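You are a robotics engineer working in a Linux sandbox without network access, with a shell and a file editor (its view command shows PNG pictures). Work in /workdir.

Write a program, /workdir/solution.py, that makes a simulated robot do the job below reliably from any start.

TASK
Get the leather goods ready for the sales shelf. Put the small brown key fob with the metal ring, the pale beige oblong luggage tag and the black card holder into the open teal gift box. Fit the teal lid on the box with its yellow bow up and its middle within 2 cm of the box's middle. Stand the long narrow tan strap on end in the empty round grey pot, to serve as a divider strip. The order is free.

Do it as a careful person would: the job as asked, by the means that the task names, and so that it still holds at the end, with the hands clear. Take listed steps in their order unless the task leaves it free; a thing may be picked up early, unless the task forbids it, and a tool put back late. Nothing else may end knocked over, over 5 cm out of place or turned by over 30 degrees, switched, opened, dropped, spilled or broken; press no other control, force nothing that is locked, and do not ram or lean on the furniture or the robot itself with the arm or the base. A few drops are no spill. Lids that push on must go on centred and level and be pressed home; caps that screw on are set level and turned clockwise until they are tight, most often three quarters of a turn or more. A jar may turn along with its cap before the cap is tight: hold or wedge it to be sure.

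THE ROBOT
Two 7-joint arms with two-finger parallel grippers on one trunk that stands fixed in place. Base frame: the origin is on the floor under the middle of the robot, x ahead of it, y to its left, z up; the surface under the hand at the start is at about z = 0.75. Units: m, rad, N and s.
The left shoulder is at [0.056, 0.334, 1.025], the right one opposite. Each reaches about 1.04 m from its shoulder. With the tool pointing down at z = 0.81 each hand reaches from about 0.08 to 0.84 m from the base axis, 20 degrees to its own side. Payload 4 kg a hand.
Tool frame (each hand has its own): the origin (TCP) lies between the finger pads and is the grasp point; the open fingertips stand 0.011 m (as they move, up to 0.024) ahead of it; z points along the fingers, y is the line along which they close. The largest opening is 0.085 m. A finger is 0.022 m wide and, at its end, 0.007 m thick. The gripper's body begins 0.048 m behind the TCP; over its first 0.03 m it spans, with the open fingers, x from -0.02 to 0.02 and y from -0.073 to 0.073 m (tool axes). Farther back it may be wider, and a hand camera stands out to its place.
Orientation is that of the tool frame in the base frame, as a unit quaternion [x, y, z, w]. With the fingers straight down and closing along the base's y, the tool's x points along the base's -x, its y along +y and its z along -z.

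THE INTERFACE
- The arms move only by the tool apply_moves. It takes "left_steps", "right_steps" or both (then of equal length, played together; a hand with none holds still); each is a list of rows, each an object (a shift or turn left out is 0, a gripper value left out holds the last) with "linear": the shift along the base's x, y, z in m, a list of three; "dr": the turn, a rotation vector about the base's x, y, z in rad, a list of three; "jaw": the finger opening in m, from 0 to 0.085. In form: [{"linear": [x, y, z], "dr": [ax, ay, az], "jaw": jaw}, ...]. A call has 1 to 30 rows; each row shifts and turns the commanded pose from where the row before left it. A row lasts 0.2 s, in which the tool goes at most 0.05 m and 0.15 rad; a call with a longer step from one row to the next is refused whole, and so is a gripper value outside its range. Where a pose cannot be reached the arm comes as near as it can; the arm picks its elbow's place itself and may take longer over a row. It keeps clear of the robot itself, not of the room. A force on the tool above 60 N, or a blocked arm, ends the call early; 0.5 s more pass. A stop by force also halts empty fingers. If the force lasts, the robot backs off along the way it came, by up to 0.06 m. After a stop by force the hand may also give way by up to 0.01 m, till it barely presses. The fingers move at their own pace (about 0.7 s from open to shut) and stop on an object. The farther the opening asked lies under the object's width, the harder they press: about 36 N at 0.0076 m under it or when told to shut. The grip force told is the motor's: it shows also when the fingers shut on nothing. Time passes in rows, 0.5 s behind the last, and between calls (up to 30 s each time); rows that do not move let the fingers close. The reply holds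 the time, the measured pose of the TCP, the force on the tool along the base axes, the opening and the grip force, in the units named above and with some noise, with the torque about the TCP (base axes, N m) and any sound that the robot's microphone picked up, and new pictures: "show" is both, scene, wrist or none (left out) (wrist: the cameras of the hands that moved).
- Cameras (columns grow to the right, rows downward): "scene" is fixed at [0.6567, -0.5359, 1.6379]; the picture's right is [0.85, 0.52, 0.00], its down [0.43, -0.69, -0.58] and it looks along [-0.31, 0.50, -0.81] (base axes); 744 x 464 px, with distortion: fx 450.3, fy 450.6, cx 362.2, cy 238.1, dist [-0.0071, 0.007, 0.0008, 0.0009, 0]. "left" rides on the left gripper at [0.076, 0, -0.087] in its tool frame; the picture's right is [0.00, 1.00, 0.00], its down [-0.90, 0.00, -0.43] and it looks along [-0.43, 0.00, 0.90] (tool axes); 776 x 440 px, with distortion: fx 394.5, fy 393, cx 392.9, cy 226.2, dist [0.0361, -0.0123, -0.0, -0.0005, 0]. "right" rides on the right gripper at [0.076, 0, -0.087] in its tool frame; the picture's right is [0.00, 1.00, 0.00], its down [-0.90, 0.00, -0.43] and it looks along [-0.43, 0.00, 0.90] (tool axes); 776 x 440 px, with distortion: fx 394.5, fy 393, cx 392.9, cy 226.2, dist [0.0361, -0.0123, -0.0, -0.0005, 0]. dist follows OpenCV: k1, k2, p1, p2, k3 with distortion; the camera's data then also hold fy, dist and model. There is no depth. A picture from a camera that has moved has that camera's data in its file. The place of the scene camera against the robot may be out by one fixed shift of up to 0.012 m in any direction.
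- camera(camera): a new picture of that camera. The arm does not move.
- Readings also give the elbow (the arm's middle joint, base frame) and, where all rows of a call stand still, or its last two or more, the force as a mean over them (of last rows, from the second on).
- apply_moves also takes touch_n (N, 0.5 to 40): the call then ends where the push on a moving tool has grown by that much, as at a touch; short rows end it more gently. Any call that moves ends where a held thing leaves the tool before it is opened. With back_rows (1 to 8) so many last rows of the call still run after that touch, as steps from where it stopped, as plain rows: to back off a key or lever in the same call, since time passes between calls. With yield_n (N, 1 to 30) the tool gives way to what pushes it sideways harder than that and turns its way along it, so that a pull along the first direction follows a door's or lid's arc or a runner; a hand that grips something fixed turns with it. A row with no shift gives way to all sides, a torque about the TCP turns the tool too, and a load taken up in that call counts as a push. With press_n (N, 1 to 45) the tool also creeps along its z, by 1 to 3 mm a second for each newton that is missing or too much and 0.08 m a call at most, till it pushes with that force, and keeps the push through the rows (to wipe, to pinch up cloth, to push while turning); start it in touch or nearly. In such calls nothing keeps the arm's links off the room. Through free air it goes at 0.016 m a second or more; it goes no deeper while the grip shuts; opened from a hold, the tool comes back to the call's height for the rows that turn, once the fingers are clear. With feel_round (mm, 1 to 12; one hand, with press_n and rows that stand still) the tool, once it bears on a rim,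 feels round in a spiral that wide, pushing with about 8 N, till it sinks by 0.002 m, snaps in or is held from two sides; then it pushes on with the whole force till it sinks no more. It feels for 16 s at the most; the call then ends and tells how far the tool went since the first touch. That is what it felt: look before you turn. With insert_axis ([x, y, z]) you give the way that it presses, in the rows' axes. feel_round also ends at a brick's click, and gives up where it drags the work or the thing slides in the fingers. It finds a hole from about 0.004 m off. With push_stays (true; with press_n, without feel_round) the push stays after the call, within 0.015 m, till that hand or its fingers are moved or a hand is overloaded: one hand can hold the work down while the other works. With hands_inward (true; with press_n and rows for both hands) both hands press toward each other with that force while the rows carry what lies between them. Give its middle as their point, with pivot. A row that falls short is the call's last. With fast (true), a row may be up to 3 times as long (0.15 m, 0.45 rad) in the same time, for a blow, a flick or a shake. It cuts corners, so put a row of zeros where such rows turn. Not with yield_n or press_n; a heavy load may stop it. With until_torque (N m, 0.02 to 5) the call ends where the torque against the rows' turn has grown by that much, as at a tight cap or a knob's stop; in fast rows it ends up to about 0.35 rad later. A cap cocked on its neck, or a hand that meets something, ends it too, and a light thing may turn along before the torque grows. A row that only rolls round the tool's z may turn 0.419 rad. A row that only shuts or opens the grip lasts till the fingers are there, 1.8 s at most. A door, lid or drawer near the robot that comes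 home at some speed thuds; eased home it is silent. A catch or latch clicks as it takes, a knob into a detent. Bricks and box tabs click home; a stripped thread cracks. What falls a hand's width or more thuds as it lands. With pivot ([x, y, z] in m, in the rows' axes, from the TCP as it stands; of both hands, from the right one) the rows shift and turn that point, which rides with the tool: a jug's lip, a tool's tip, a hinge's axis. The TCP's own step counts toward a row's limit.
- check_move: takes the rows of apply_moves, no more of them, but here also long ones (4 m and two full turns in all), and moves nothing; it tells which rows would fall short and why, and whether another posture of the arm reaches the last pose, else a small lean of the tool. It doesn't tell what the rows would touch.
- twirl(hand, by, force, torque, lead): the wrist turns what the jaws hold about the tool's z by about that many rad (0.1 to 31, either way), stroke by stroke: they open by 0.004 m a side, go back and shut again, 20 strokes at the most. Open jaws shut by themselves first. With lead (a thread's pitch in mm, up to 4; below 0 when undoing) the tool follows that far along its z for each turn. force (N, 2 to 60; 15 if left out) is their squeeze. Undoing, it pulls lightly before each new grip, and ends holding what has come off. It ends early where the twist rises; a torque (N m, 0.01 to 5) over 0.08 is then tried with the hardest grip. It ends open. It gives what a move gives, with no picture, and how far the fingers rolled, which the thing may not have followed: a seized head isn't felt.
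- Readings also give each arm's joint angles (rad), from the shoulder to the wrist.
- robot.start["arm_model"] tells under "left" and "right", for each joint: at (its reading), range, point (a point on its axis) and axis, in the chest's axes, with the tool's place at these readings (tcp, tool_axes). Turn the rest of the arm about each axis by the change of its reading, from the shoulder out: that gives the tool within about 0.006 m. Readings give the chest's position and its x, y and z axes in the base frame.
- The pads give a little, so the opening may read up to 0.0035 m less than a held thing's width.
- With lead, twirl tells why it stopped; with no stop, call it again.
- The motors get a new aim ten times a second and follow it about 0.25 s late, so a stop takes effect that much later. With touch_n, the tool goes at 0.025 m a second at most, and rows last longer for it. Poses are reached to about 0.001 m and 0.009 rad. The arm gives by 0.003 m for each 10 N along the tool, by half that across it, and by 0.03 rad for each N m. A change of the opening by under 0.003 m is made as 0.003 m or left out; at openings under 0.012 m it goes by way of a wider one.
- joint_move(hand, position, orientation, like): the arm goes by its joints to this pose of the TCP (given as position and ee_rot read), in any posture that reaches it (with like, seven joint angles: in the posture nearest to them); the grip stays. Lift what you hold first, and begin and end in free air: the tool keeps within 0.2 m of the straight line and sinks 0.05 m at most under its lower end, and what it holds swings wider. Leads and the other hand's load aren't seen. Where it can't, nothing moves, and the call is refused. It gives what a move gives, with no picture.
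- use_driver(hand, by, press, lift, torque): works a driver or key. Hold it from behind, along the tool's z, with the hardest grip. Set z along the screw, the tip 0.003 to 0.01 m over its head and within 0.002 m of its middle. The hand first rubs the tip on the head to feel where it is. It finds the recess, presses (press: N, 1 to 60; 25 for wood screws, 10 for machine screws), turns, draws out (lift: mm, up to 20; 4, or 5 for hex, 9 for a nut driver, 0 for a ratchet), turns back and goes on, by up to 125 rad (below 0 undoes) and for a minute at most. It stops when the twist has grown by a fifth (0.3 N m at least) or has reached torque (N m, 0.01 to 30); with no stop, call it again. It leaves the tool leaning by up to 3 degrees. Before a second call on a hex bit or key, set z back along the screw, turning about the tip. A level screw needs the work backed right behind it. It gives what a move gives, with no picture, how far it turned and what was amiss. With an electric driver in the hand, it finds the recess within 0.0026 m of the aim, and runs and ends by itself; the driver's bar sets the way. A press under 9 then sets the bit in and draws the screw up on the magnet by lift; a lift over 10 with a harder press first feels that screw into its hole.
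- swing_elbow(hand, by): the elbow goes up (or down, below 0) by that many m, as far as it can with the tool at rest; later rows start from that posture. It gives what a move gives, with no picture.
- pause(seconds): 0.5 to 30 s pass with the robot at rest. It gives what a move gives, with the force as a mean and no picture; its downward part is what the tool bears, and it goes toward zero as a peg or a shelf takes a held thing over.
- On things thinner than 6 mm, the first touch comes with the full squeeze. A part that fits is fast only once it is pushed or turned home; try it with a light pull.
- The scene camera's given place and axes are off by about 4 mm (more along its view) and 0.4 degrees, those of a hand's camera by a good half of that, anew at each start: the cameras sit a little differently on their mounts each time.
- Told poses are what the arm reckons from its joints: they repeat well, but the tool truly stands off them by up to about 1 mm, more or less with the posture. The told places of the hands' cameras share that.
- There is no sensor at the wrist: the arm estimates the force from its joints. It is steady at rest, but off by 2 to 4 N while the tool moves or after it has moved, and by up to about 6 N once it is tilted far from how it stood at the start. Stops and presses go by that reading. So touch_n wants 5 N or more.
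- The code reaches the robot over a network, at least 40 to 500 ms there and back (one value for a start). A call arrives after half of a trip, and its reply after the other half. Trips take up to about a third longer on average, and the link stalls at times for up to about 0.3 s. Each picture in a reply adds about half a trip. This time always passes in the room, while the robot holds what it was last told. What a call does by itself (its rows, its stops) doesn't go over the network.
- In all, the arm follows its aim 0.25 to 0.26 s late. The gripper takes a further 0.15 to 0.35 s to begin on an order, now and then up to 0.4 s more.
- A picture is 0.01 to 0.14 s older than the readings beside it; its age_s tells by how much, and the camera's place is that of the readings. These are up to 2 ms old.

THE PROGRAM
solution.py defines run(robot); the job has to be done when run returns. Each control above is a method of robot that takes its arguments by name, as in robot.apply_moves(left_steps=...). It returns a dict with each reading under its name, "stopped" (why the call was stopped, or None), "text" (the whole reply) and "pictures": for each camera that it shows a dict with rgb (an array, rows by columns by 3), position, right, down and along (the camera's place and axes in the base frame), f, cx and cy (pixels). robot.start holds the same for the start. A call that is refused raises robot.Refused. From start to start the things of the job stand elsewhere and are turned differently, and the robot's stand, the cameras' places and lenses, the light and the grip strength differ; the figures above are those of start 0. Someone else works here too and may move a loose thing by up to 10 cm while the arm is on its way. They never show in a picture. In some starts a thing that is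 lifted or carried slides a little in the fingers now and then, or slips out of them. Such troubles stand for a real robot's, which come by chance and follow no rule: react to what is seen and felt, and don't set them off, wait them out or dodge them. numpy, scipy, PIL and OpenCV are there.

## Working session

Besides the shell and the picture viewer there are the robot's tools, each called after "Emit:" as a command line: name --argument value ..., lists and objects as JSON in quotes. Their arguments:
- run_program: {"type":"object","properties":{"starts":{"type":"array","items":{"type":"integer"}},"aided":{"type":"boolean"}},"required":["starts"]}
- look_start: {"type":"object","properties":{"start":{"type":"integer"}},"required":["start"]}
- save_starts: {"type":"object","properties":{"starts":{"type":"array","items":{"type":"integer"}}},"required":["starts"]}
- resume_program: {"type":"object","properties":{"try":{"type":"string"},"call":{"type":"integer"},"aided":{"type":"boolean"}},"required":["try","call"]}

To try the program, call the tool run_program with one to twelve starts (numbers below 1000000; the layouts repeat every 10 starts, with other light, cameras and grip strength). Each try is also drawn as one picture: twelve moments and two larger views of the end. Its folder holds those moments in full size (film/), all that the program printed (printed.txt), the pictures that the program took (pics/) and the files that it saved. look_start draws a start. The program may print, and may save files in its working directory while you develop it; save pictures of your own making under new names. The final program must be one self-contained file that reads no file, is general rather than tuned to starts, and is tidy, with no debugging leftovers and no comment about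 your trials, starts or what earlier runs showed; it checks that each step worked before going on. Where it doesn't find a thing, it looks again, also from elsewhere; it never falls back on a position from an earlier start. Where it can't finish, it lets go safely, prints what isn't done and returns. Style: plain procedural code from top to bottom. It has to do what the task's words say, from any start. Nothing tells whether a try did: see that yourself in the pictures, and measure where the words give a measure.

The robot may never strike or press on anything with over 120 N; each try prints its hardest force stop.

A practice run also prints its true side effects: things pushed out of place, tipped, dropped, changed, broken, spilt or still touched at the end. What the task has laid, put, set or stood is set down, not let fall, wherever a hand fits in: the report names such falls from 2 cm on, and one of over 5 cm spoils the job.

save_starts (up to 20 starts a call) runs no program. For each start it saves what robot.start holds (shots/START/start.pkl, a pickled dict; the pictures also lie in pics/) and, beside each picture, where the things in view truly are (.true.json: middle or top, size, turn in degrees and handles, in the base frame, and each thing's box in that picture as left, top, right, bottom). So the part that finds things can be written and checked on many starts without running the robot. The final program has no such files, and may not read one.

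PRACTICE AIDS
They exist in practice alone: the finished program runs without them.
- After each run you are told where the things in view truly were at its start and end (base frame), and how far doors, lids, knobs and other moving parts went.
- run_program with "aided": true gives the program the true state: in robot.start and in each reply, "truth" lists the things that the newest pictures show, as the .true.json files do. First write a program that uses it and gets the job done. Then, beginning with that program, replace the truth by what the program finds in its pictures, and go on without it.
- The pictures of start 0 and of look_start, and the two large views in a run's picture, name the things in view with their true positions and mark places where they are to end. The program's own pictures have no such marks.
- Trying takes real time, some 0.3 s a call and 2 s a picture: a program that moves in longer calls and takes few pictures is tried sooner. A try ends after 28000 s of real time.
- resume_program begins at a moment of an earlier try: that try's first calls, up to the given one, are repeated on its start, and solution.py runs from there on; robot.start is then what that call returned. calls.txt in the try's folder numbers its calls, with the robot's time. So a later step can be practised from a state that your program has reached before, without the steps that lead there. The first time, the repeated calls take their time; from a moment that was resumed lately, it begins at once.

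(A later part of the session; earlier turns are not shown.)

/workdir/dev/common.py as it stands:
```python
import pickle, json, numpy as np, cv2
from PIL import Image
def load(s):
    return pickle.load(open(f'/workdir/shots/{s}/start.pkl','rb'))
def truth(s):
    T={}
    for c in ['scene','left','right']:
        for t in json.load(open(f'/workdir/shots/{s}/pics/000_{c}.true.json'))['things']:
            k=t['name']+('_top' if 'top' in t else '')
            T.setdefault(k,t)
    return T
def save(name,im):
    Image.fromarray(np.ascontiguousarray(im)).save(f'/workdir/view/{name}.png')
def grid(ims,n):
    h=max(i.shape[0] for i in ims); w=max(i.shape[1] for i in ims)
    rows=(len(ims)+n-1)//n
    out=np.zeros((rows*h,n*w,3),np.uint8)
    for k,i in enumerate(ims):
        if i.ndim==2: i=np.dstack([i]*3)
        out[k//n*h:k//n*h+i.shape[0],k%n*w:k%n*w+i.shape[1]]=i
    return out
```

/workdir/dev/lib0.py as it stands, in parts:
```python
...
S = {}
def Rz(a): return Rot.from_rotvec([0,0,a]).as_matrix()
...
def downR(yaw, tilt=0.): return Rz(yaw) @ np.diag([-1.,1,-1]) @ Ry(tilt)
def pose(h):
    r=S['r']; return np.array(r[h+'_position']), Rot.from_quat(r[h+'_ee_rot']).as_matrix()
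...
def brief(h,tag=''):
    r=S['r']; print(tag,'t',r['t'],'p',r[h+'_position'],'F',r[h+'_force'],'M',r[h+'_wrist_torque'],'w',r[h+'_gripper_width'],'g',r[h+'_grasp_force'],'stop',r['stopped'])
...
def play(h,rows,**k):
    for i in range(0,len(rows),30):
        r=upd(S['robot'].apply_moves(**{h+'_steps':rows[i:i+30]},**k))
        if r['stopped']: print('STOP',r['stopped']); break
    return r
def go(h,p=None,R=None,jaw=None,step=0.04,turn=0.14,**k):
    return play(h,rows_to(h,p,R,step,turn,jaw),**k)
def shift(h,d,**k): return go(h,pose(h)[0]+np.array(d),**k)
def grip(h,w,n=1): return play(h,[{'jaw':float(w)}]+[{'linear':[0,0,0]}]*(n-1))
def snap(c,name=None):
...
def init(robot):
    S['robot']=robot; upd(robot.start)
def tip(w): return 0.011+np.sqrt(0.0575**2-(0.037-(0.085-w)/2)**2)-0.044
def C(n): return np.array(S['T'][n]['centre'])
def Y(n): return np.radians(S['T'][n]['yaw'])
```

View /workdir/view/a.png

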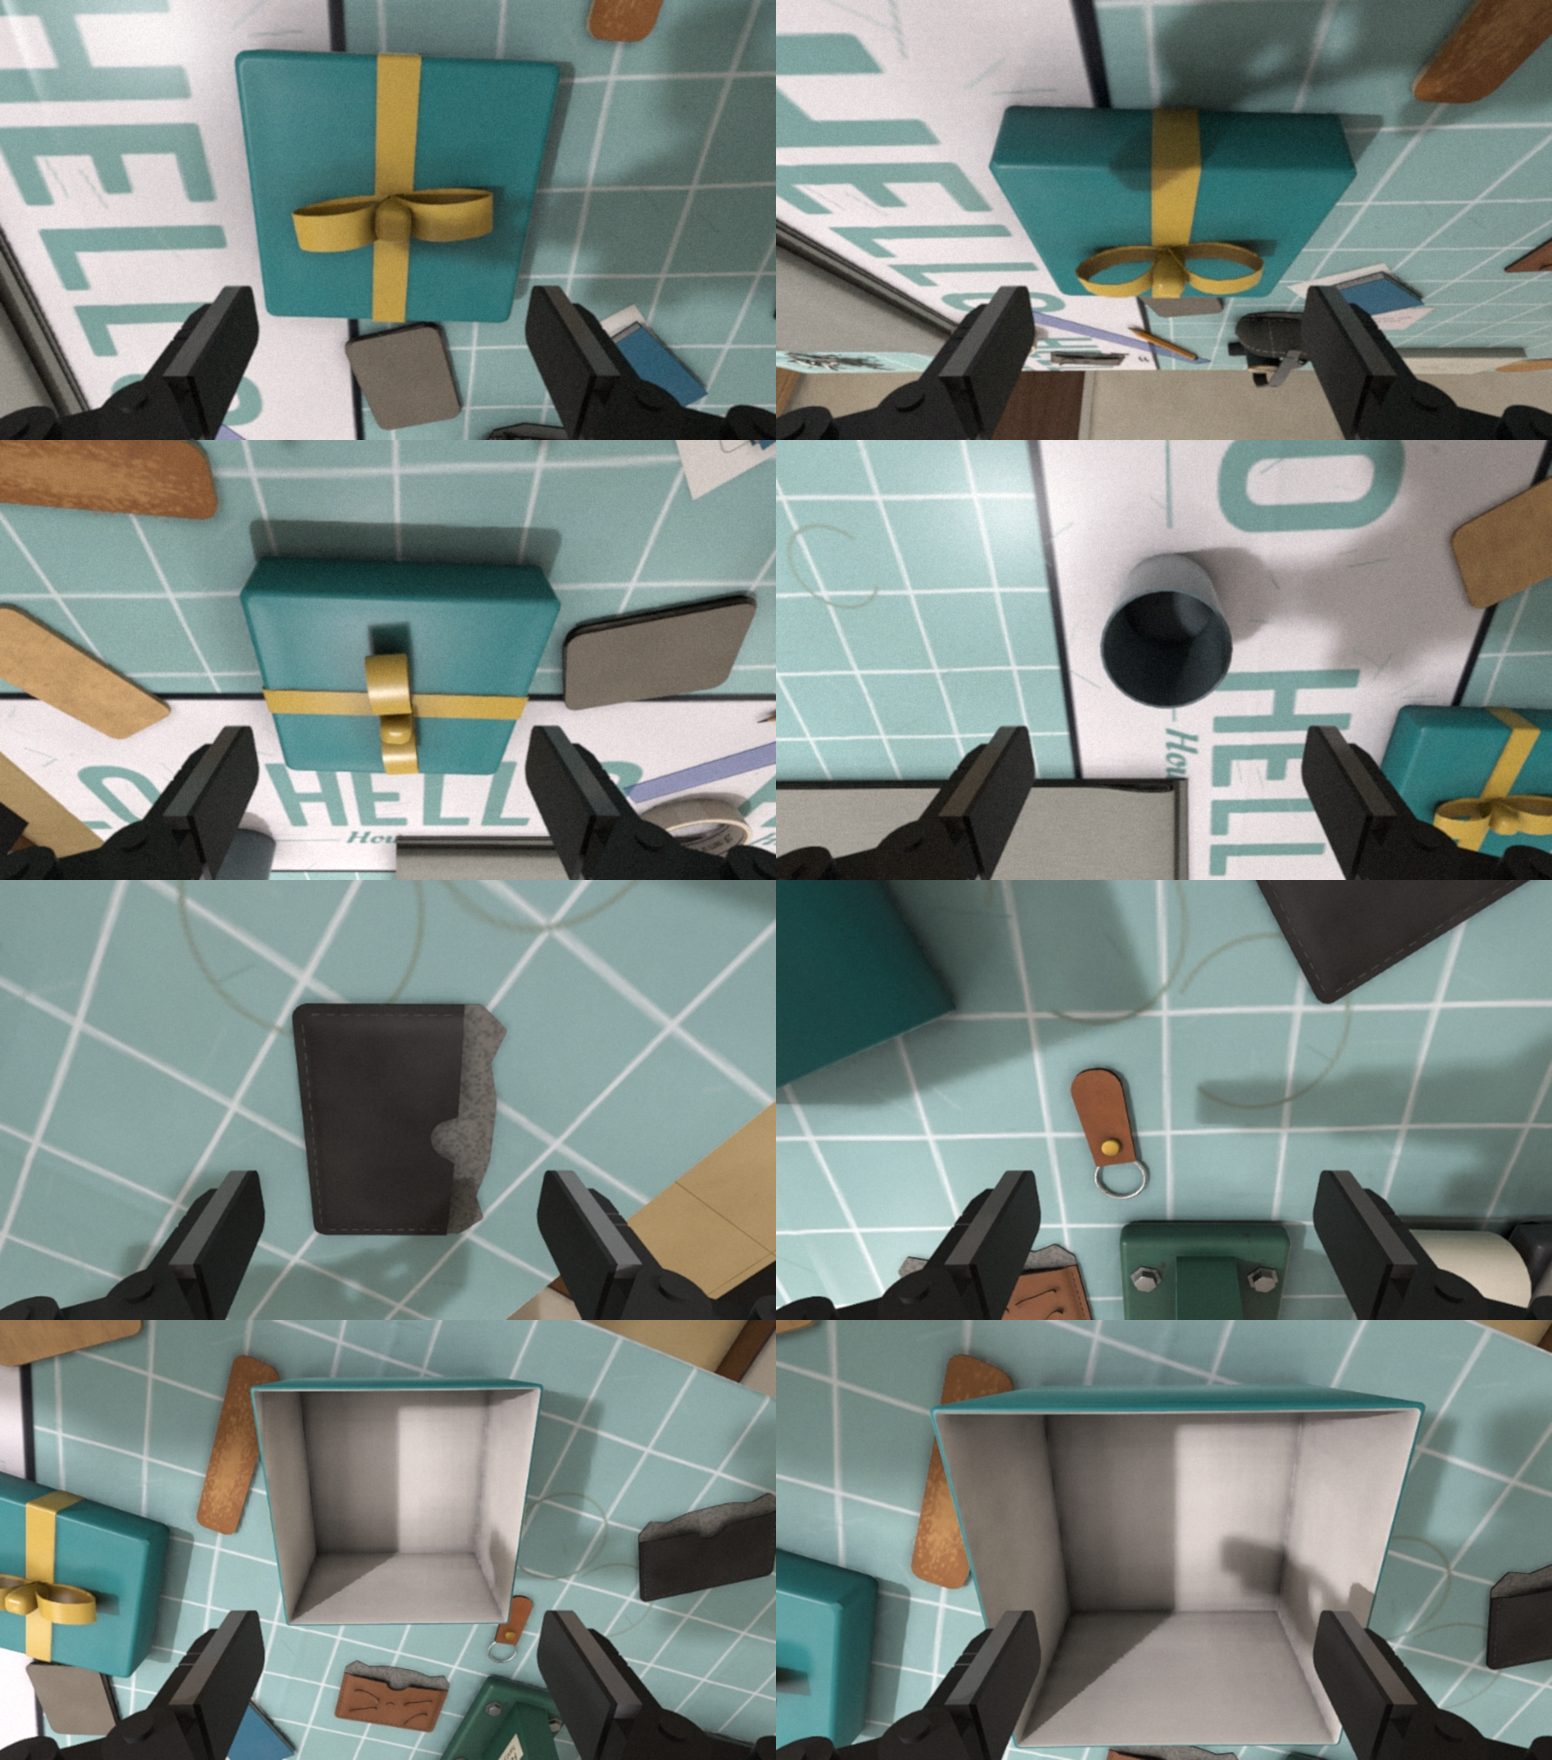

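```bash
cd /workdir/dev; cat >> common.py <<'E'
from scipy.spatial.transform import Rotation as Rot
np.set_printoptions(precision=4, suppress=True, linewidth=150)
def project(pic,P):
    P=np.asarray(P,float); d=P-np.asarray(pic['position'])
    z=d@np.asarray(pic['along']); z=np.where(z<1e-3,np.nan,z)
    x=d@np.asarray(pic['right'])/z; y=d@np.asarray(pic['down'])/z
    k1,k2,p1,p2,k3=pic.get('dist',[0]*5); r2=x*x+y*y
    g=1+r2*(k1+r2*(k2+r2*k3)); g=np.where(r2>2,np.nan,g)
    return np.stack([pic['cx']+pic['f']*(x*g+2*p1*x*y+p2*(r2+2*x*x)),pic['cy']+pic.get('fy',pic['f'])*(y*g+p1*(r2+2*y*y)+2*p2*x*y)],-1)
def plane_view(pic,o,u,v,nu,nv,res):
    a=(np.arange(nu)-(nu-1)/2)*res; b=(np.arange(nv)-(nv-1)/2)*res
    P=np.asarray(o)+a[None,:,None]*np.asarray(u)+b[:,None,None]*np.asarray(v)
    uv=np.nan_to_num(project(pic,P),nan=-99).astype(np.float32)
    return cv2.remap(pic['rgb'],uv[...,0],uv[...,1],cv2.INTER_CUBIC)
def top(pic,c,yaw,z,n=400,res=0.0004,tick=0.01):
    u=np.array([np.cos(yaw),np.sin(yaw),0]); v=np.array([np.sin(yaw),-np.cos(yaw),0])
    im=plane_view(pic,[c[0],c[1],z],u,v,n,n,res).copy()
    if tick:
        m=int(n*res/2/tick)
        for i in range(-m,m+1):
            for j in range(-m,m+1):
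                cv2.circle(im,(int(round((n-1)/2+i*tick/res)),int(round((n-1)/2+j*tick/res))),1 if (i or j) else 2,(255,0,0),-1)
    return im
def lp(path):
    return pickle.load(open(path,'rb'))
E
python3 -c "
from common import *
d='/workdir/runs/002_start0/'
T=truth(0)
L=lambda n: lp(d+n+'.pkl')['pic']
def t(n,k,z,**kw): return top(L(n),T[k]['centre'],np.radians(T[k]['yaw']),z,**kw)
ims=[t('lid_top','box lid',0.78),t('lid_top','box lid',0.798),t('lid_side2','box lid',0.78),t('card','plain card holder',0.755),t('fob','leather key fob',0.755,res=0.0002),t('box1','gift box',0.847),t('box2','gift box',0.847),t('pot_top','brush pot',0.835,res=0.0002),t('box1','leather strap',0.753)]
c=np.array(T['box lid']['centre']);y=np.radians(-92)
u=np.array([np.cos(y),np.sin(y),0]); v=np.array([np.sin(y),-np.cos(y),0])
for off in [0.0695,0.008]:
  im=plane_view(L('lid_side'),np.array([c[0],c[1],0.78])+v*off,u,[0,0,-1],400,400,0.0004).copy()
  for i in range(-7,8):
    for j in range(-7,8): cv2.circle(im,(200+25*i,200+25*j),1 if (i or j) else 2,(255,0,0),-1)
  ims.append(im)
ims.append(t('lid_side2','leather luggage tag',0.753))
save('a',grid(ims,4))
"
```

```text
(no output)
```

View /workdir/view/a.png

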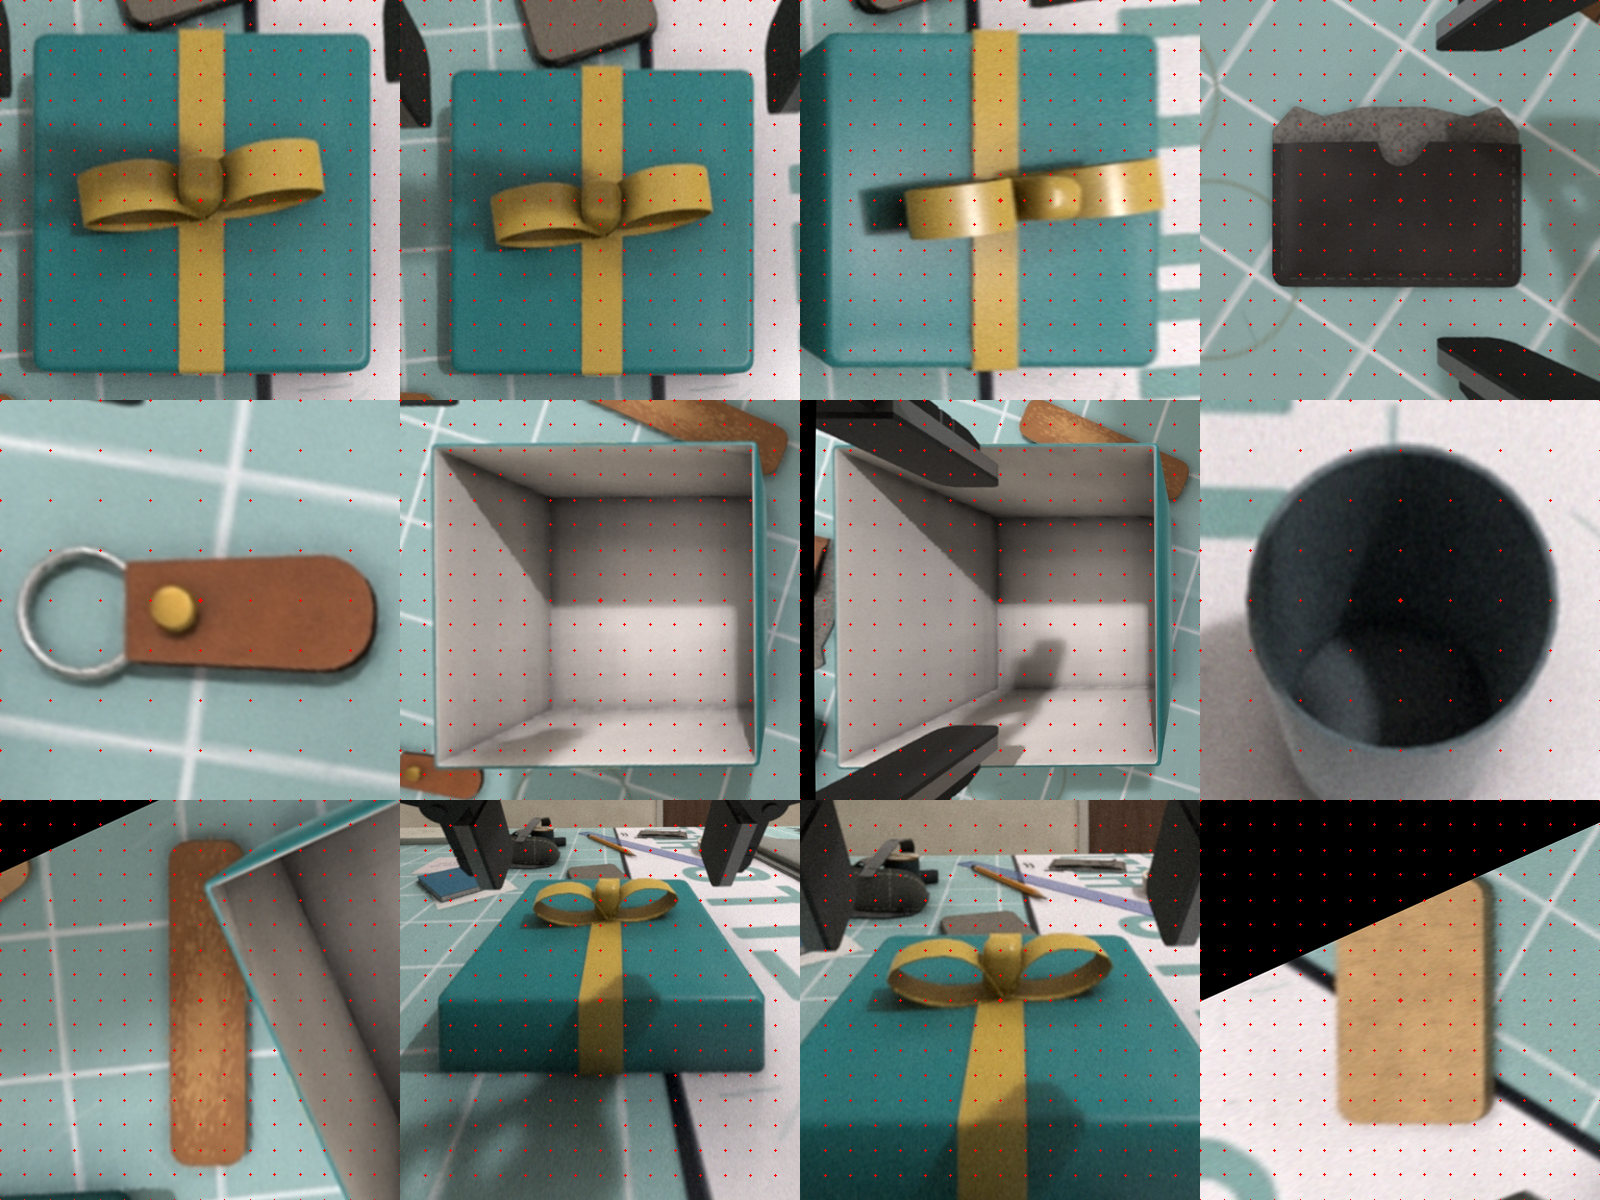

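```bash
cd /workdir
cat > dev/e2.py <<'E'
def run(robot):
    init(robot)
    go('right',[0.40,-0.10,1.17],downR(0))
    go('left',[0.45,0.2,1.05],downR(np.pi/2))
    go('left',[0.48,0.1,0.97],downR(np.pi/2,np.pi/2)); brief('left')
    go('left',[0.48,-0.20,0.97]); brief('left')
    snap('right','hand_a'); snap('scene','hand_as')
    R=pose('left')[1]
    go('left',None,R@Rz(np.pi/2)); brief('left'); snap('right','hand_b'); snap('scene','hand_bs')
    go('left',None,R@Rz(np.pi)); brief('left'); snap('right','hand_c')
    grip('left',0.06,4); snap('right','hand_d')
    grip('left',0.025,4); snap('right','hand_e')
    go('left',None,R@Rz(np.pi/2)); brief('left'); snap('right','hand_f')
E
cat dev/lib0.py dev/e2.py > solution.py
```

```text
(no output)
```

Emit:
run_program --starts '[0]'

```text
start 0: the program ran to its end; ended at 27 s after 17 calls; force stops 0; side effects: none; picture: runs/003_start0/film.png
truly, at the start (base frame, m): leather key fob middle [0.583, 0.253, 0.753], turned -170.0 degrees; gift box top [0.482, 0.11, 0.754], turned -161.0 degrees; leather luggage tag middle [0.448, -0.125, 0.751], turned 32.0 degrees; plain card holder middle [0.461, 0.365, 0.753], turned 125.0 degrees; box lid middle [0.645, -0.113, 0.776], turned -92.0 degrees; gift box middle [0.482, 0.11, 0.798], turned -161.0 degrees; leather strap middle [0.505, -0.003, 0.751], turned 85.0 degrees; brush pot top [0.492, -0.356, 0.754], turned -87.0 degrees; brush pot middle [0.492, -0.356, 0.792], turned -87.0 degrees
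truly, at the end (base frame, m): leather key fob middle [0.583, 0.253, 0.753], turned -170.0 degrees; gift box top [0.482, 0.11, 0.754], turned -161.0 degrees; leather luggage tag middle [0.448, -0.125, 0.751], turned 32.0 degrees; plain card holder middle [0.461, 0.365, 0.753], turned 125.0 degrees; box lid middle [0.645, -0.113, 0.776], turned -92.0 degrees; gift box middle [0.482, 0.11, 0.798], turned -161.0 degrees; leather strap middle [0.505, -0.003, 0.751], turned 85.0 degrees; brush pot top [0.492, -0.356, 0.754], turned -87.0 degrees; brush pot middle [0.492, -0.356, 0.792], turned -87.0 degrees; leather patch middle [0.787, -0.103, 0.756], turned 105.0 degrees; leather patch middle [0.787, -0.105, 0.754], turned 107.0 degrees; leather patch middle [0.787, -0.105, 0.752], turned 107.0 degrees; leather patch middle [0.788, -0.101, 0.753], turned 104.0 degrees
truly, parts that move: rivet press ram slides from 0 (shut) to 26 (open) mm: -0 at the start, -0 to -0 on the way, -0 at the end; rivet press lever turns from 0 (shut) to 55 (open) degrees: -0 at the start, -0 to -0 on the way, -0 at the end
 t 7.6 p [0.4803, 0.1013, 0.9706] F [1.7, -0.9, -0.7] M [-0.29, 0.17, -0.25] w 0.0851 g 0.0 stop None
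 t 9.9 p [0.4801, -0.201, 0.9705] F [-0.3, -0.5, -0.4] M [-0.31, 0.16, -0.02] w 0.0851 g 0.1 stop None
 t 14.3 p [0.4804, -0.2008, 0.9701] F [1.3, -0.1, 0.6] M [-0.16, 0.14, -0.14] w 0.0851 g 0.1 stop None
 t 18.3 p [0.4799, -0.2006, 0.9696] F [0.9, -1.0, -0.3] M [-0.11, 0.2, -0.17] w 0.0851 g 0.1 stop None
 t 26.5 p [0.4805, -0.2008, 0.9698] F [0.3, 0.0, 0.3] M [-0.13, 0.09, -0.18] w 0.0252 g 0.1 stop None
```

```bash
cd /workdir/dev; python3 -c "
from common import *
d='/workdir/runs/003_start0/'
ims=[]
for n,ax in [('hand_b',0),('hand_f',0),('hand_c',1),('hand_d',1),('hand_e',1),('hand_a',1)]:
    D=lp(d+n+'.pkl'); r=D['r']; p=np.array(r['left_position']); R=Rot.from_quat(r['left_ee_rot']).as_matrix()
    u=-R[:,2]; v=R[:,ax]
    im=plane_view(D['pic'],p+u*0.12,u,v,760,560,0.0004).copy()
    im=(255*(im/255.)**0.6).astype(np.uint8)
    for i in range(-2,27):
        for j in range(-11,12): cv2.circle(im,(80+25*i,280+25*j),1 if (i%5 or j%5) else 3,(255,0,0),-1)
    ims.append(im)
save('a',grid(ims,2))
"
```

```text
(no output)
```

View /workdir/view/a.png

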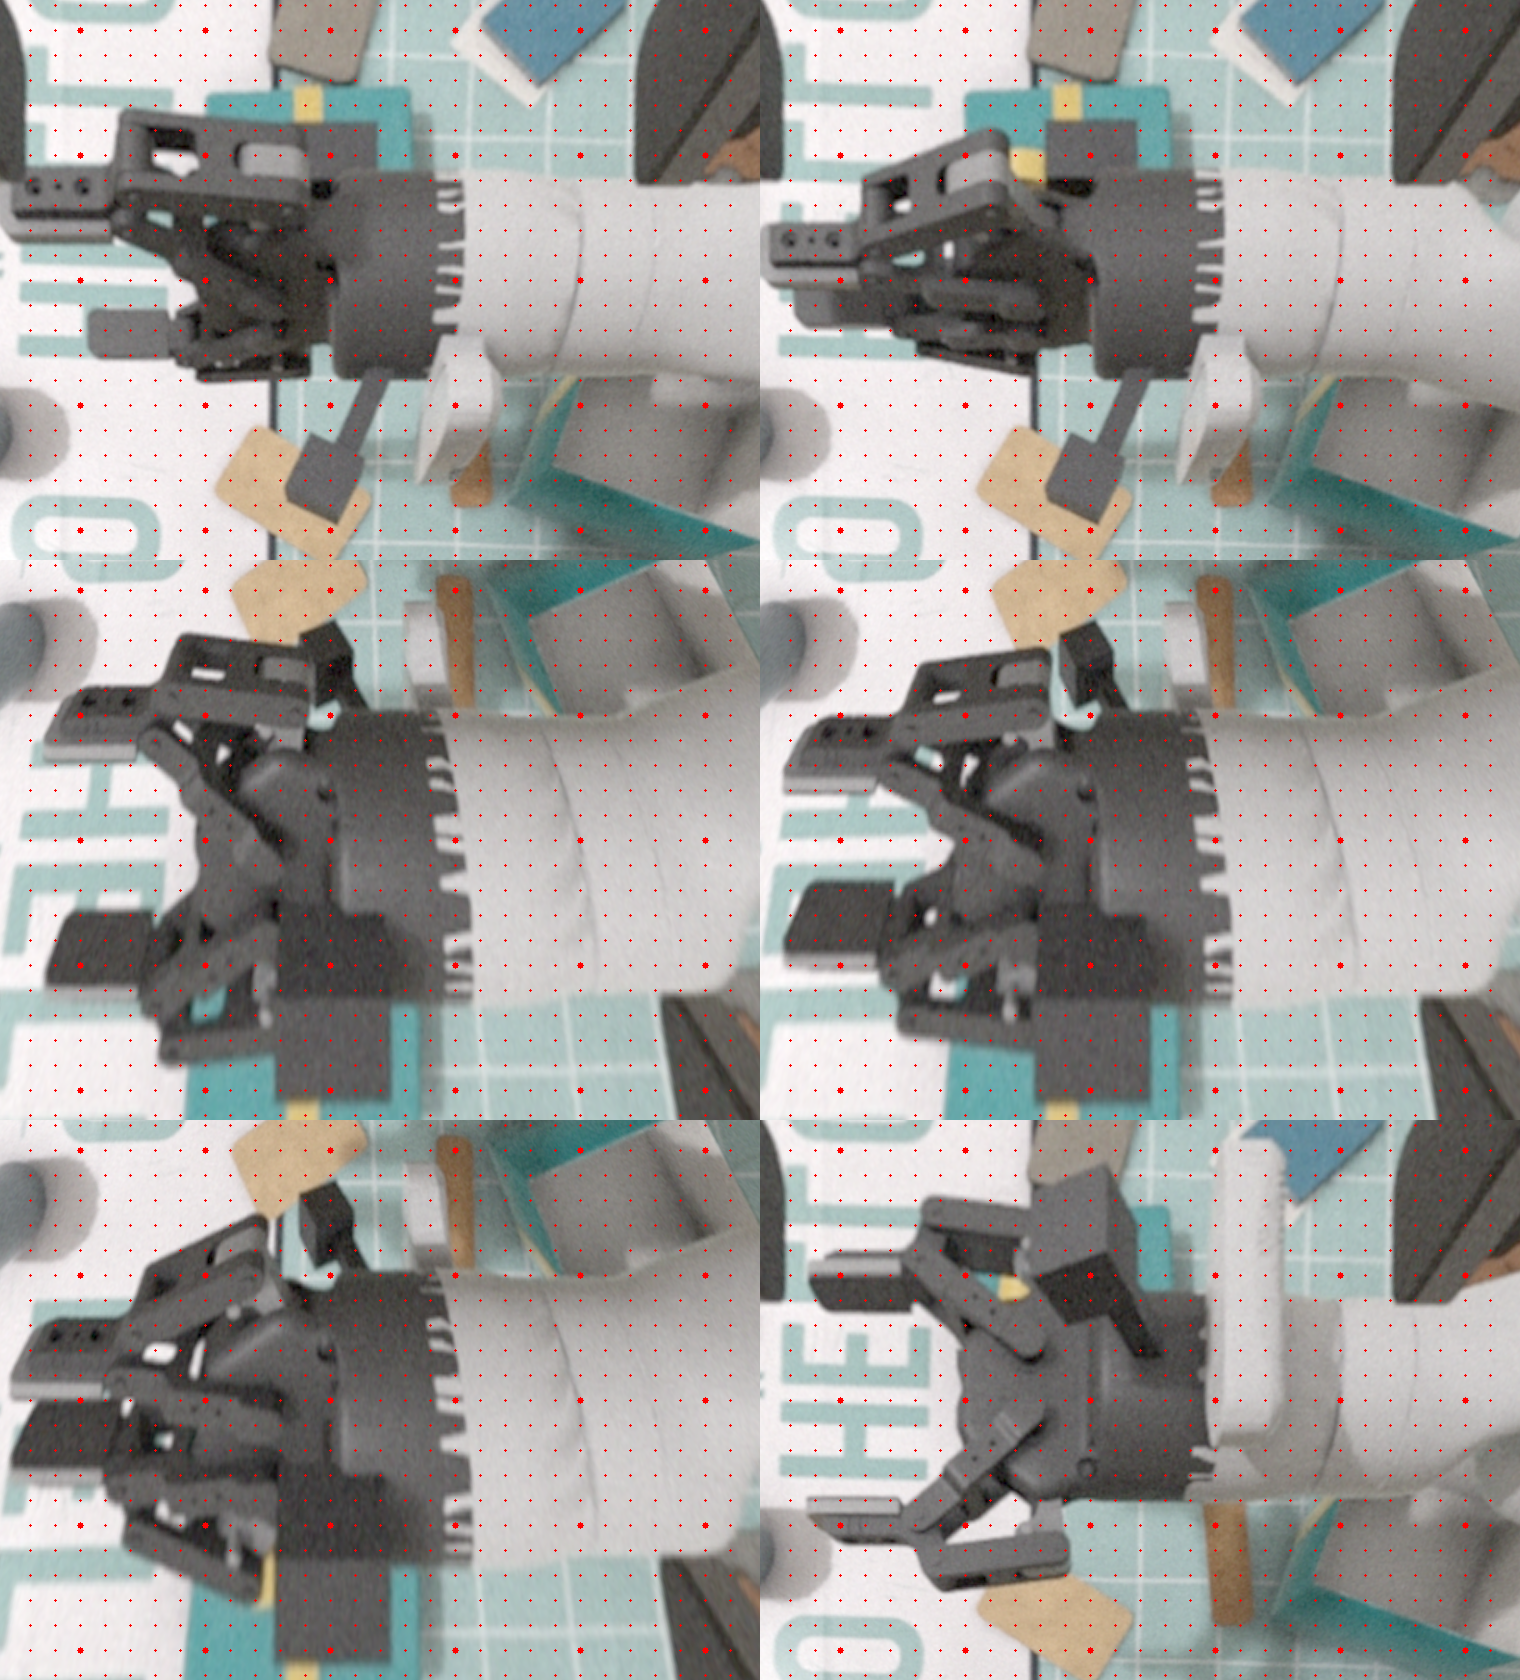

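```bash
cd /workdir
cat >> dev/lib0.py <<'E'
def wrap(a): return (a+np.pi)%(2*np.pi)-np.pi
def yaw_near(h,y,period=np.pi,pref=None):
    pref=(0.9 if h=='left' else -0.9) if pref is None else pref
    return y+np.round((pref-y)/period)*period
def tru(n,tag=''):
    snap('scene'); t=S['T'][n]; print(tag,n,t['centre'],t['yaw'],t['tilt'],t['foot_top_z'])
def pick(h,c,yaw,width,tilt=0.,extra=0.012,sq=0.0):
    w0=min(0.085,width+extra); R=downR(yaw,tilt)
    def tcp(w,dz):
        low=np.array([np.sign(-tilt)*0.011,0,tip(w)])
        p=np.array([c[0],c[1],0.75+dz])-R@np.array([0,0,tip(w)])
        p[2]=0.75+dz-(R@low)[2]
        return p
    p=tcp(width,0)
    go(h,[p[0],p[1],0.93],R,jaw=w0)
    go(h,p+[0,0,0.03]); go(h,[p[0],p[1],tcp(w0,0.004)[2]])
    shift(h,[0,0,-0.012],touch_n=5,step=0.002); brief(h,'touch')
    play(h,[{'linear':[0,0,(tip(width)-tip(w0))*np.cos(tilt)]}])
    grip(h,sq,3); brief(h,'shut')
    play(h,[{'linear':[0,0,0.01]}]*3); brief(h,'lift')
    go(h,[p[0],p[1],0.95]); brief(h,'up')
E
cat > dev/e3.py <<'E'
def run(robot):
    init(robot)
    box=C('gift box'); by=Y('gift box')
    h='left'; n='plain card holder'
    go('right',[0.4,-0.3,1.05])
    y=yaw_near(h,Y(n)); pick(h,C(n),y,0.074); snap(h,'card_held'); tru(n)
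    y=yaw_near(h,by,np.pi/2,y); go(h,[box[0],box[1],0.92],downR(y)); snap(h,'card_over')
    go(h,[box[0],box[1],0.84]); shift(h,[0,0,-0.06],touch_n=5,step=0.004); brief(h,'in box'); tru(n); snap(h,'card_in')
    shift(h,[0,0,0.002]); grip(h,0.085,3); tru(n); shift(h,[0,0,0.12]); snap(h,'card_done')
    n='leather key fob'
    y=yaw_near(h,Y(n),pref=0); c=C(n)+0.008*np.array([np.cos(y),np.sin(y),0])*-1
    pick(h,c,y,0.022); snap(h,'fob_held'); tru(n)
    y=yaw_near(h,by+np.pi/4,np.pi/2,y); go(h,[box[0],box[1],0.92],downR(y))
    go(h,[box[0],box[1],0.84]); shift(h,[0,0,-0.08],touch_n=5,step=0.004); brief(h,'in box'); tru(n); snap(h,'fob_in')
    shift(h,[0,0,0.002]); grip(h,0.032,3); tru(n); shift(h,[0,0,0.15]); snap(h,'fob_done');tru('gift box')
    go(h,[0.4,0.35,1.05],downR(0))
    h='right'; n='leather luggage tag'
    y=yaw_near(h,Y(n)+np.pi/2); pick(h,C(n),y,0.06); snap(h,'tag_held'); tru(n)
    y=yaw_near(h,by+np.pi/4,np.pi/2,y); go(h,[box[0],box[1],0.92],downR(y))
    go(h,[box[0],box[1],0.86]); shift(h,[0,0,-0.1],touch_n=5,step=0.004); brief(h,'in box'); tru(n); snap(h,'tag_in')
    shift(h,[0,0,0.002]); grip(h,0.066,3); tru(n); shift(h,[0,0,0.15]); snap(h,'tag_done');tru('gift box')
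    n='box lid'; c=C(n); y=yaw_near(h,Y(n))
    go(h,[c[0],c[1],0.93],downR(y),jaw=0.04); go(h,[c[0],c[1],0.783+0.024]); snap(h,'lid_pre')
    grip(h,0,3); brief(h,'lid shut'); snap(h,'lid_shut'); tru(n)
    shift(h,[0,0,0.12],step=0.02); brief(h,'lid up'); snap(h,'lid_up'); tru(n)
    off=C(n)-pose(h)[0]; box=C('gift box'); by=Y('gift box')
    dy=yaw_near(h,by-Y(n),np.pi/2,0); R=Rz(dy)@pose(h)[1]; off=Rz(dy)@off
    go(h,[box[0]-off[0],box[1]-off[1],0.92],R); tru(n); snap(h,'lid_over')
    go(h,[box[0]-off[0],box[1]-off[1],0.91]);
    shift(h,[0,0,-0.04],touch_n=6,step=0.002); brief(h,'lid down'); tru(n); tru('gift box'); snap(h,'lid_down')
E
cat dev/lib0.py dev/e3.py > solution.py
```

```text
(no output)
```

Emit:
run_program --starts '[0]' --aided true

```text
start 0: the program ran to its end; ended at 130 s after 82 calls; force stops 0; side effects: gift box was pushed out of place; picture: runs/004_start0/film.png
truly, at the start (base frame, m): leather key fob middle [0.583, 0.253, 0.753], turned -170.0 degrees; gift box top [0.482, 0.11, 0.754], turned -161.0 degrees; leather luggage tag middle [0.448, -0.125, 0.751], turned 32.0 degrees; plain card holder middle [0.461, 0.365, 0.753], turned 125.0 degrees; box lid middle [0.645, -0.113, 0.776], turned -92.0 degrees; gift box middle [0.482, 0.11, 0.798], turned -161.0 degrees; leather strap middle [0.505, -0.003, 0.751], turned 85.0 degrees; brush pot top [0.492, -0.356, 0.754], turned -87.0 degrees; brush pot middle [0.492, -0.356, 0.792], turned -87.0 degrees
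truly, at the end (base frame, m): leather key fob middle [0.51, 0.248, 0.753], turned -172.0 degrees; gift box top [0.584, 0.251, 0.764], turned 101.0 degrees; leather luggage tag middle [0.482, 0.11, 0.751], turned 64.0 degrees; plain card holder middle [0.467, 0.369, 0.753], turned 125.0 degrees; box lid middle [0.646, -0.124, 0.776], turned -98.0 degrees; gift box middle [0.579, 0.25, 0.809], turned 101.0 degrees; leather strap middle [0.505, -0.003, 0.751], turned 85.0 degrees; brush pot top [0.492, -0.356, 0.754], turned -87.0 degrees; brown whisker middle [0.694, 0.155, 0.756], turned 74.0 degrees; brown whisker middle [0.688, 0.205, 0.756], turned -62.0 degrees; brown nose middle [0.701, 0.181, 0.755], turned 96.0 degrees; brown cat holder middle [0.693, 0.18, 0.753], turned 96.0 degrees; brown whisker middle [0.713, 0.157, 0.756], turned -62.0 degrees; crooked brown whisker middle [0.709, 0.209, 0.756], turned 144.0 degrees; memo pad middle [0.788, 0.057, 0.754], turned 136.0 degrees; pattern sheet middle [0.788, 0.046, 0.75], its own corners [[0.852, 0.049, 0.752], [0.806, 0.107, 0.75], [0.723, 0.042, 0.75], [0.769, -0.016, 0.75]], 100% lying open
truly, parts that move: rivet press ram slides from 0 (shut) to 26 (open) mm: -0 at the start, -0 to -0 on the way, -0 at the end; rivet press lever turns from 0 (shut) to 55 (open) degrees: -0 at the start, -0 to -0 on the way, -0 at the end
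as was asked; the commanded pose now lies on the row's line, as far along as the tool got
 leather key fob [0.51, 0.248, 0.753] -172.0 0 [0.75, 0.757]
 leather key fob [0.51, 0.248, 0.753] -172.0 0 [0.75, 0.757]
 gift box [0.579, 0.25, 0.809] 101.0 6 [0.753, 0.864]
STOP stopped in row 5 (right hand): the force on the tool changed by as much as was asked; the commanded pose now lies on the row's line, as far along as the tool got
touch t 83.6 p [0.4486, -0.1245, 0.7657] F [1.5, 1.0, -0.4] M [-0.2, 0.27, 0.04] w 0.0725 g 0.1 stop stopped in row 5 (right hand): the force on the tool changed by as much as was asked; the commanded pose now lies on the row's line, as far along as the tool got
shut t 86.5 p [0.4489, -0.1243, 0.7694] F [1.3, 0.3, 2.0] M [-0.21, 0.23, 0.02] w 0.0596 g 35.3 stop None
lift t 87.9 p [0.4488, -0.1242, 0.7989] F [-0.8, 0.4, -1.8] M [-0.12, 0.03, -0.03] w 0.0596 g 35.6 stop None
up t 90.2 p [0.4482, -0.1251, 0.9493] F [0.9, 1.1, -1.5] M [-0.08, 0.08, 0.07] w 0.0596 g 35.1 stop None
 leather luggage tag [0.448, -0.125, 0.931] 32.0 0 [0.93, 0.933]
STOP stopped in row 24 (right hand): the force on the tool changed by as much as was asked; the commanded pose now lies on the row's line, as far along as the tool got
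in box t 101.5 p [0.4823, 0.1101, 0.7696] F [0.9, -0.7, -0.8] M [0.0, 0.1, 0.26] w 0.0596 g 35.8 stop stopped in row 24 (right hand): the force on the tool changed by as much as was asked; the commanded pose now lies on the row's line, as far along as the tool got
 leather luggage tag [0.482, 0.11, 0.752] 64.0 0 [0.75, 0.753]
 leather luggage tag [0.482, 0.11, 0.751] 64.0 0 [0.75, 0.753]
 gift box [0.579, 0.25, 0.809] 101.0 6 [0.753, 0.864]
lid shut t 115.2 p [0.6448, -0.1138, 0.8071] F [-0.2, -0.9, -0.1] M [0.16, -0.18, 0.01] w 0.0185 g 35.7 stop None
 box lid [0.645, -0.112, 0.776] -96.0 0 [0.75, 0.802]
STOP stopped in row 4 (right hand): the held thing left the tool; the commanded pose is now the measured one
lid up t 117.7 p [0.6456, -0.1135, 0.8856] F [1.3, 0.2, 0.6] M [-0.27, 0.08, -0.12] w 0.0 g 26.1 stop stopped in row 4 (right hand): the held thing left the tool; the commanded pose is now the measured one
 box lid [0.646, -0.124, 0.776] -98.0 0 [0.75, 0.802]
 box lid [0.646, -0.124, 0.776] -98.0 0 [0.75, 0.802]
lid down t 128.8 p [0.5955, 0.1416, 0.8679] F [0.9, -1.2, 0.3] M [0.06, 0.18, 0.18] w 0.0 g 26.2 stop None
 box lid [0.646, -0.124, 0.776] -98.0 0 [0.75, 0.802]
 gift box [0.579, 0.25, 0.809] 101.0 6 [0.753, 0.864]
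```

```bash
cd /workdir; grep -v ^STOP runs/004_start0/printed.txt | cut -c1-170 | head -24; cd dev; python3 -c "
from common import *
d='/workdir/runs/004_start0/'
save('a',grid([cv2.resize(np.array(Image.open(d+n+'.png')),None,fx=.6,fy=.6,interpolation=cv2.INTER_AREA) for n in ['card_held','card_in','card_done','fob_held','tag_held','tag_in','lid_pre','lid_shut','lid_up']],3))
"
```

```text
touch t 9.8 p [0.4613, 0.3659, 0.7608] F [1.3, 1.6, -0.3] M [-0.31, 0.17, -0.16] w 0.0851 g 0.1 stop stopped in row 5 (left hand): the force on the tool changed by as muc
shut t 13.2 p [0.4634, 0.3662, 0.7699] F [4.3, 4.3, 8.9] M [-0.64, 0.57, -0.14] w 0.0592 g 35.1 stop None
lift t 14.7 p [0.4614, 0.366, 0.7947] F [2.4, 2.4, -1.6] M [-0.35, 0.26, -0.18] w 0.0592 g 24.2 stop None
up t 16.4 p [0.4612, 0.3649, 0.9499] F [2.3, 0.9, -2.3] M [-0.15, 0.22, -0.16] w 0.0466 g 1.8 stop stopped in row 4 (left hand): the held thing left the tool; the command
 plain card holder [0.467, 0.369, 0.753] 125.0 0 [0.75, 0.757]
in box t 26.6 p [0.4822, 0.109, 0.7802] F [1.2, 1.6, -0.1] M [-0.39, 0.04, 0.02] w 0.0 g 25.7 stop None
 plain card holder [0.467, 0.369, 0.753] 125.0 0 [0.75, 0.757]
 plain card holder [0.467, 0.369, 0.753] 125.0 0 [0.75, 0.757]
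touch t 49.1 p [0.5785, 0.2508, 0.7933] F [1.6, 2.6, -0.5] M [-0.5, -0.06, -0.2] w 0.0089 g 0.1 stop stopped in row 4 (left hand): the force on the tool changed by as muc
shut t 51.8 p [0.578, 0.2507, 0.7935] F [1.6, 1.8, -2.7] M [-0.42, 0.1, -0.23] w 0.0 g 3.2 stop None
lift t 53.2 p [0.5783, 0.2503, 0.8235] F [2.5, 1.6, -1.8] M [-0.39, 0.14, -0.43] w 0.0 g 3.0 stop None
up t 55.5 p [0.5751, 0.2514, 0.9491] F [1.8, 2.1, -0.7] M [-0.46, 0.14, -0.37] w 0.0 g 3.5 stop None
 leather key fob [0.51, 0.248, 0.753] -172.0 0 [0.75, 0.757]
in box t 65.0 p [0.482, 0.1102, 0.7738] F [0.7, 1.8, -0.1] M [-0.51, 0.01, -0.01] w 0.0 g 3.1 stop stopped in row 19 (left hand): the force on the tool changed by as much
 leather key fob [0.51, 0.248, 0.753] -172.0 0 [0.75, 0.757]
 leather key fob [0.51, 0.248, 0.753] -172.0 0 [0.75, 0.757]
 gift box [0.579, 0.25, 0.809] 101.0 6 [0.753, 0.864]
touch t 83.6 p [0.4486, -0.1245, 0.7657] F [1.5, 1.0, -0.4] M [-0.2, 0.27, 0.04] w 0.0725 g 0.1 stop stopped in row 5 (right hand): the force on the tool changed by as mu
shut t 86.5 p [0.4489, -0.1243, 0.7694] F [1.3, 0.3, 2.0] M [-0.21, 0.23, 0.02] w 0.0596 g 35.3 stop None
lift t 87.9 p [0.4488, -0.1242, 0.7989] F [-0.8, 0.4, -1.8] M [-0.12, 0.03, -0.03] w 0.0596 g 35.6 stop None
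up t 90.2 p [0.4482, -0.1251, 0.9493] F [0.9, 1.1, -1.5] M [-0.08, 0.08, 0.07] w 0.0596 g 35.1 stop None
 leather luggage tag [0.448, -0.125, 0.931] 32.0 0 [0.93, 0.933]
in box t 101.5 p [0.4823, 0.1101, 0.7696] F [0.9, -0.7, -0.8] M [0.0, 0.1, 0.26] w 0.0596 g 35.8 stop stopped in row 24 (right hand): the force on the tool changed by as 
 leather luggage tag [0.482, 0.11, 0.752] 64.0 0 [0.75, 0.753]
```

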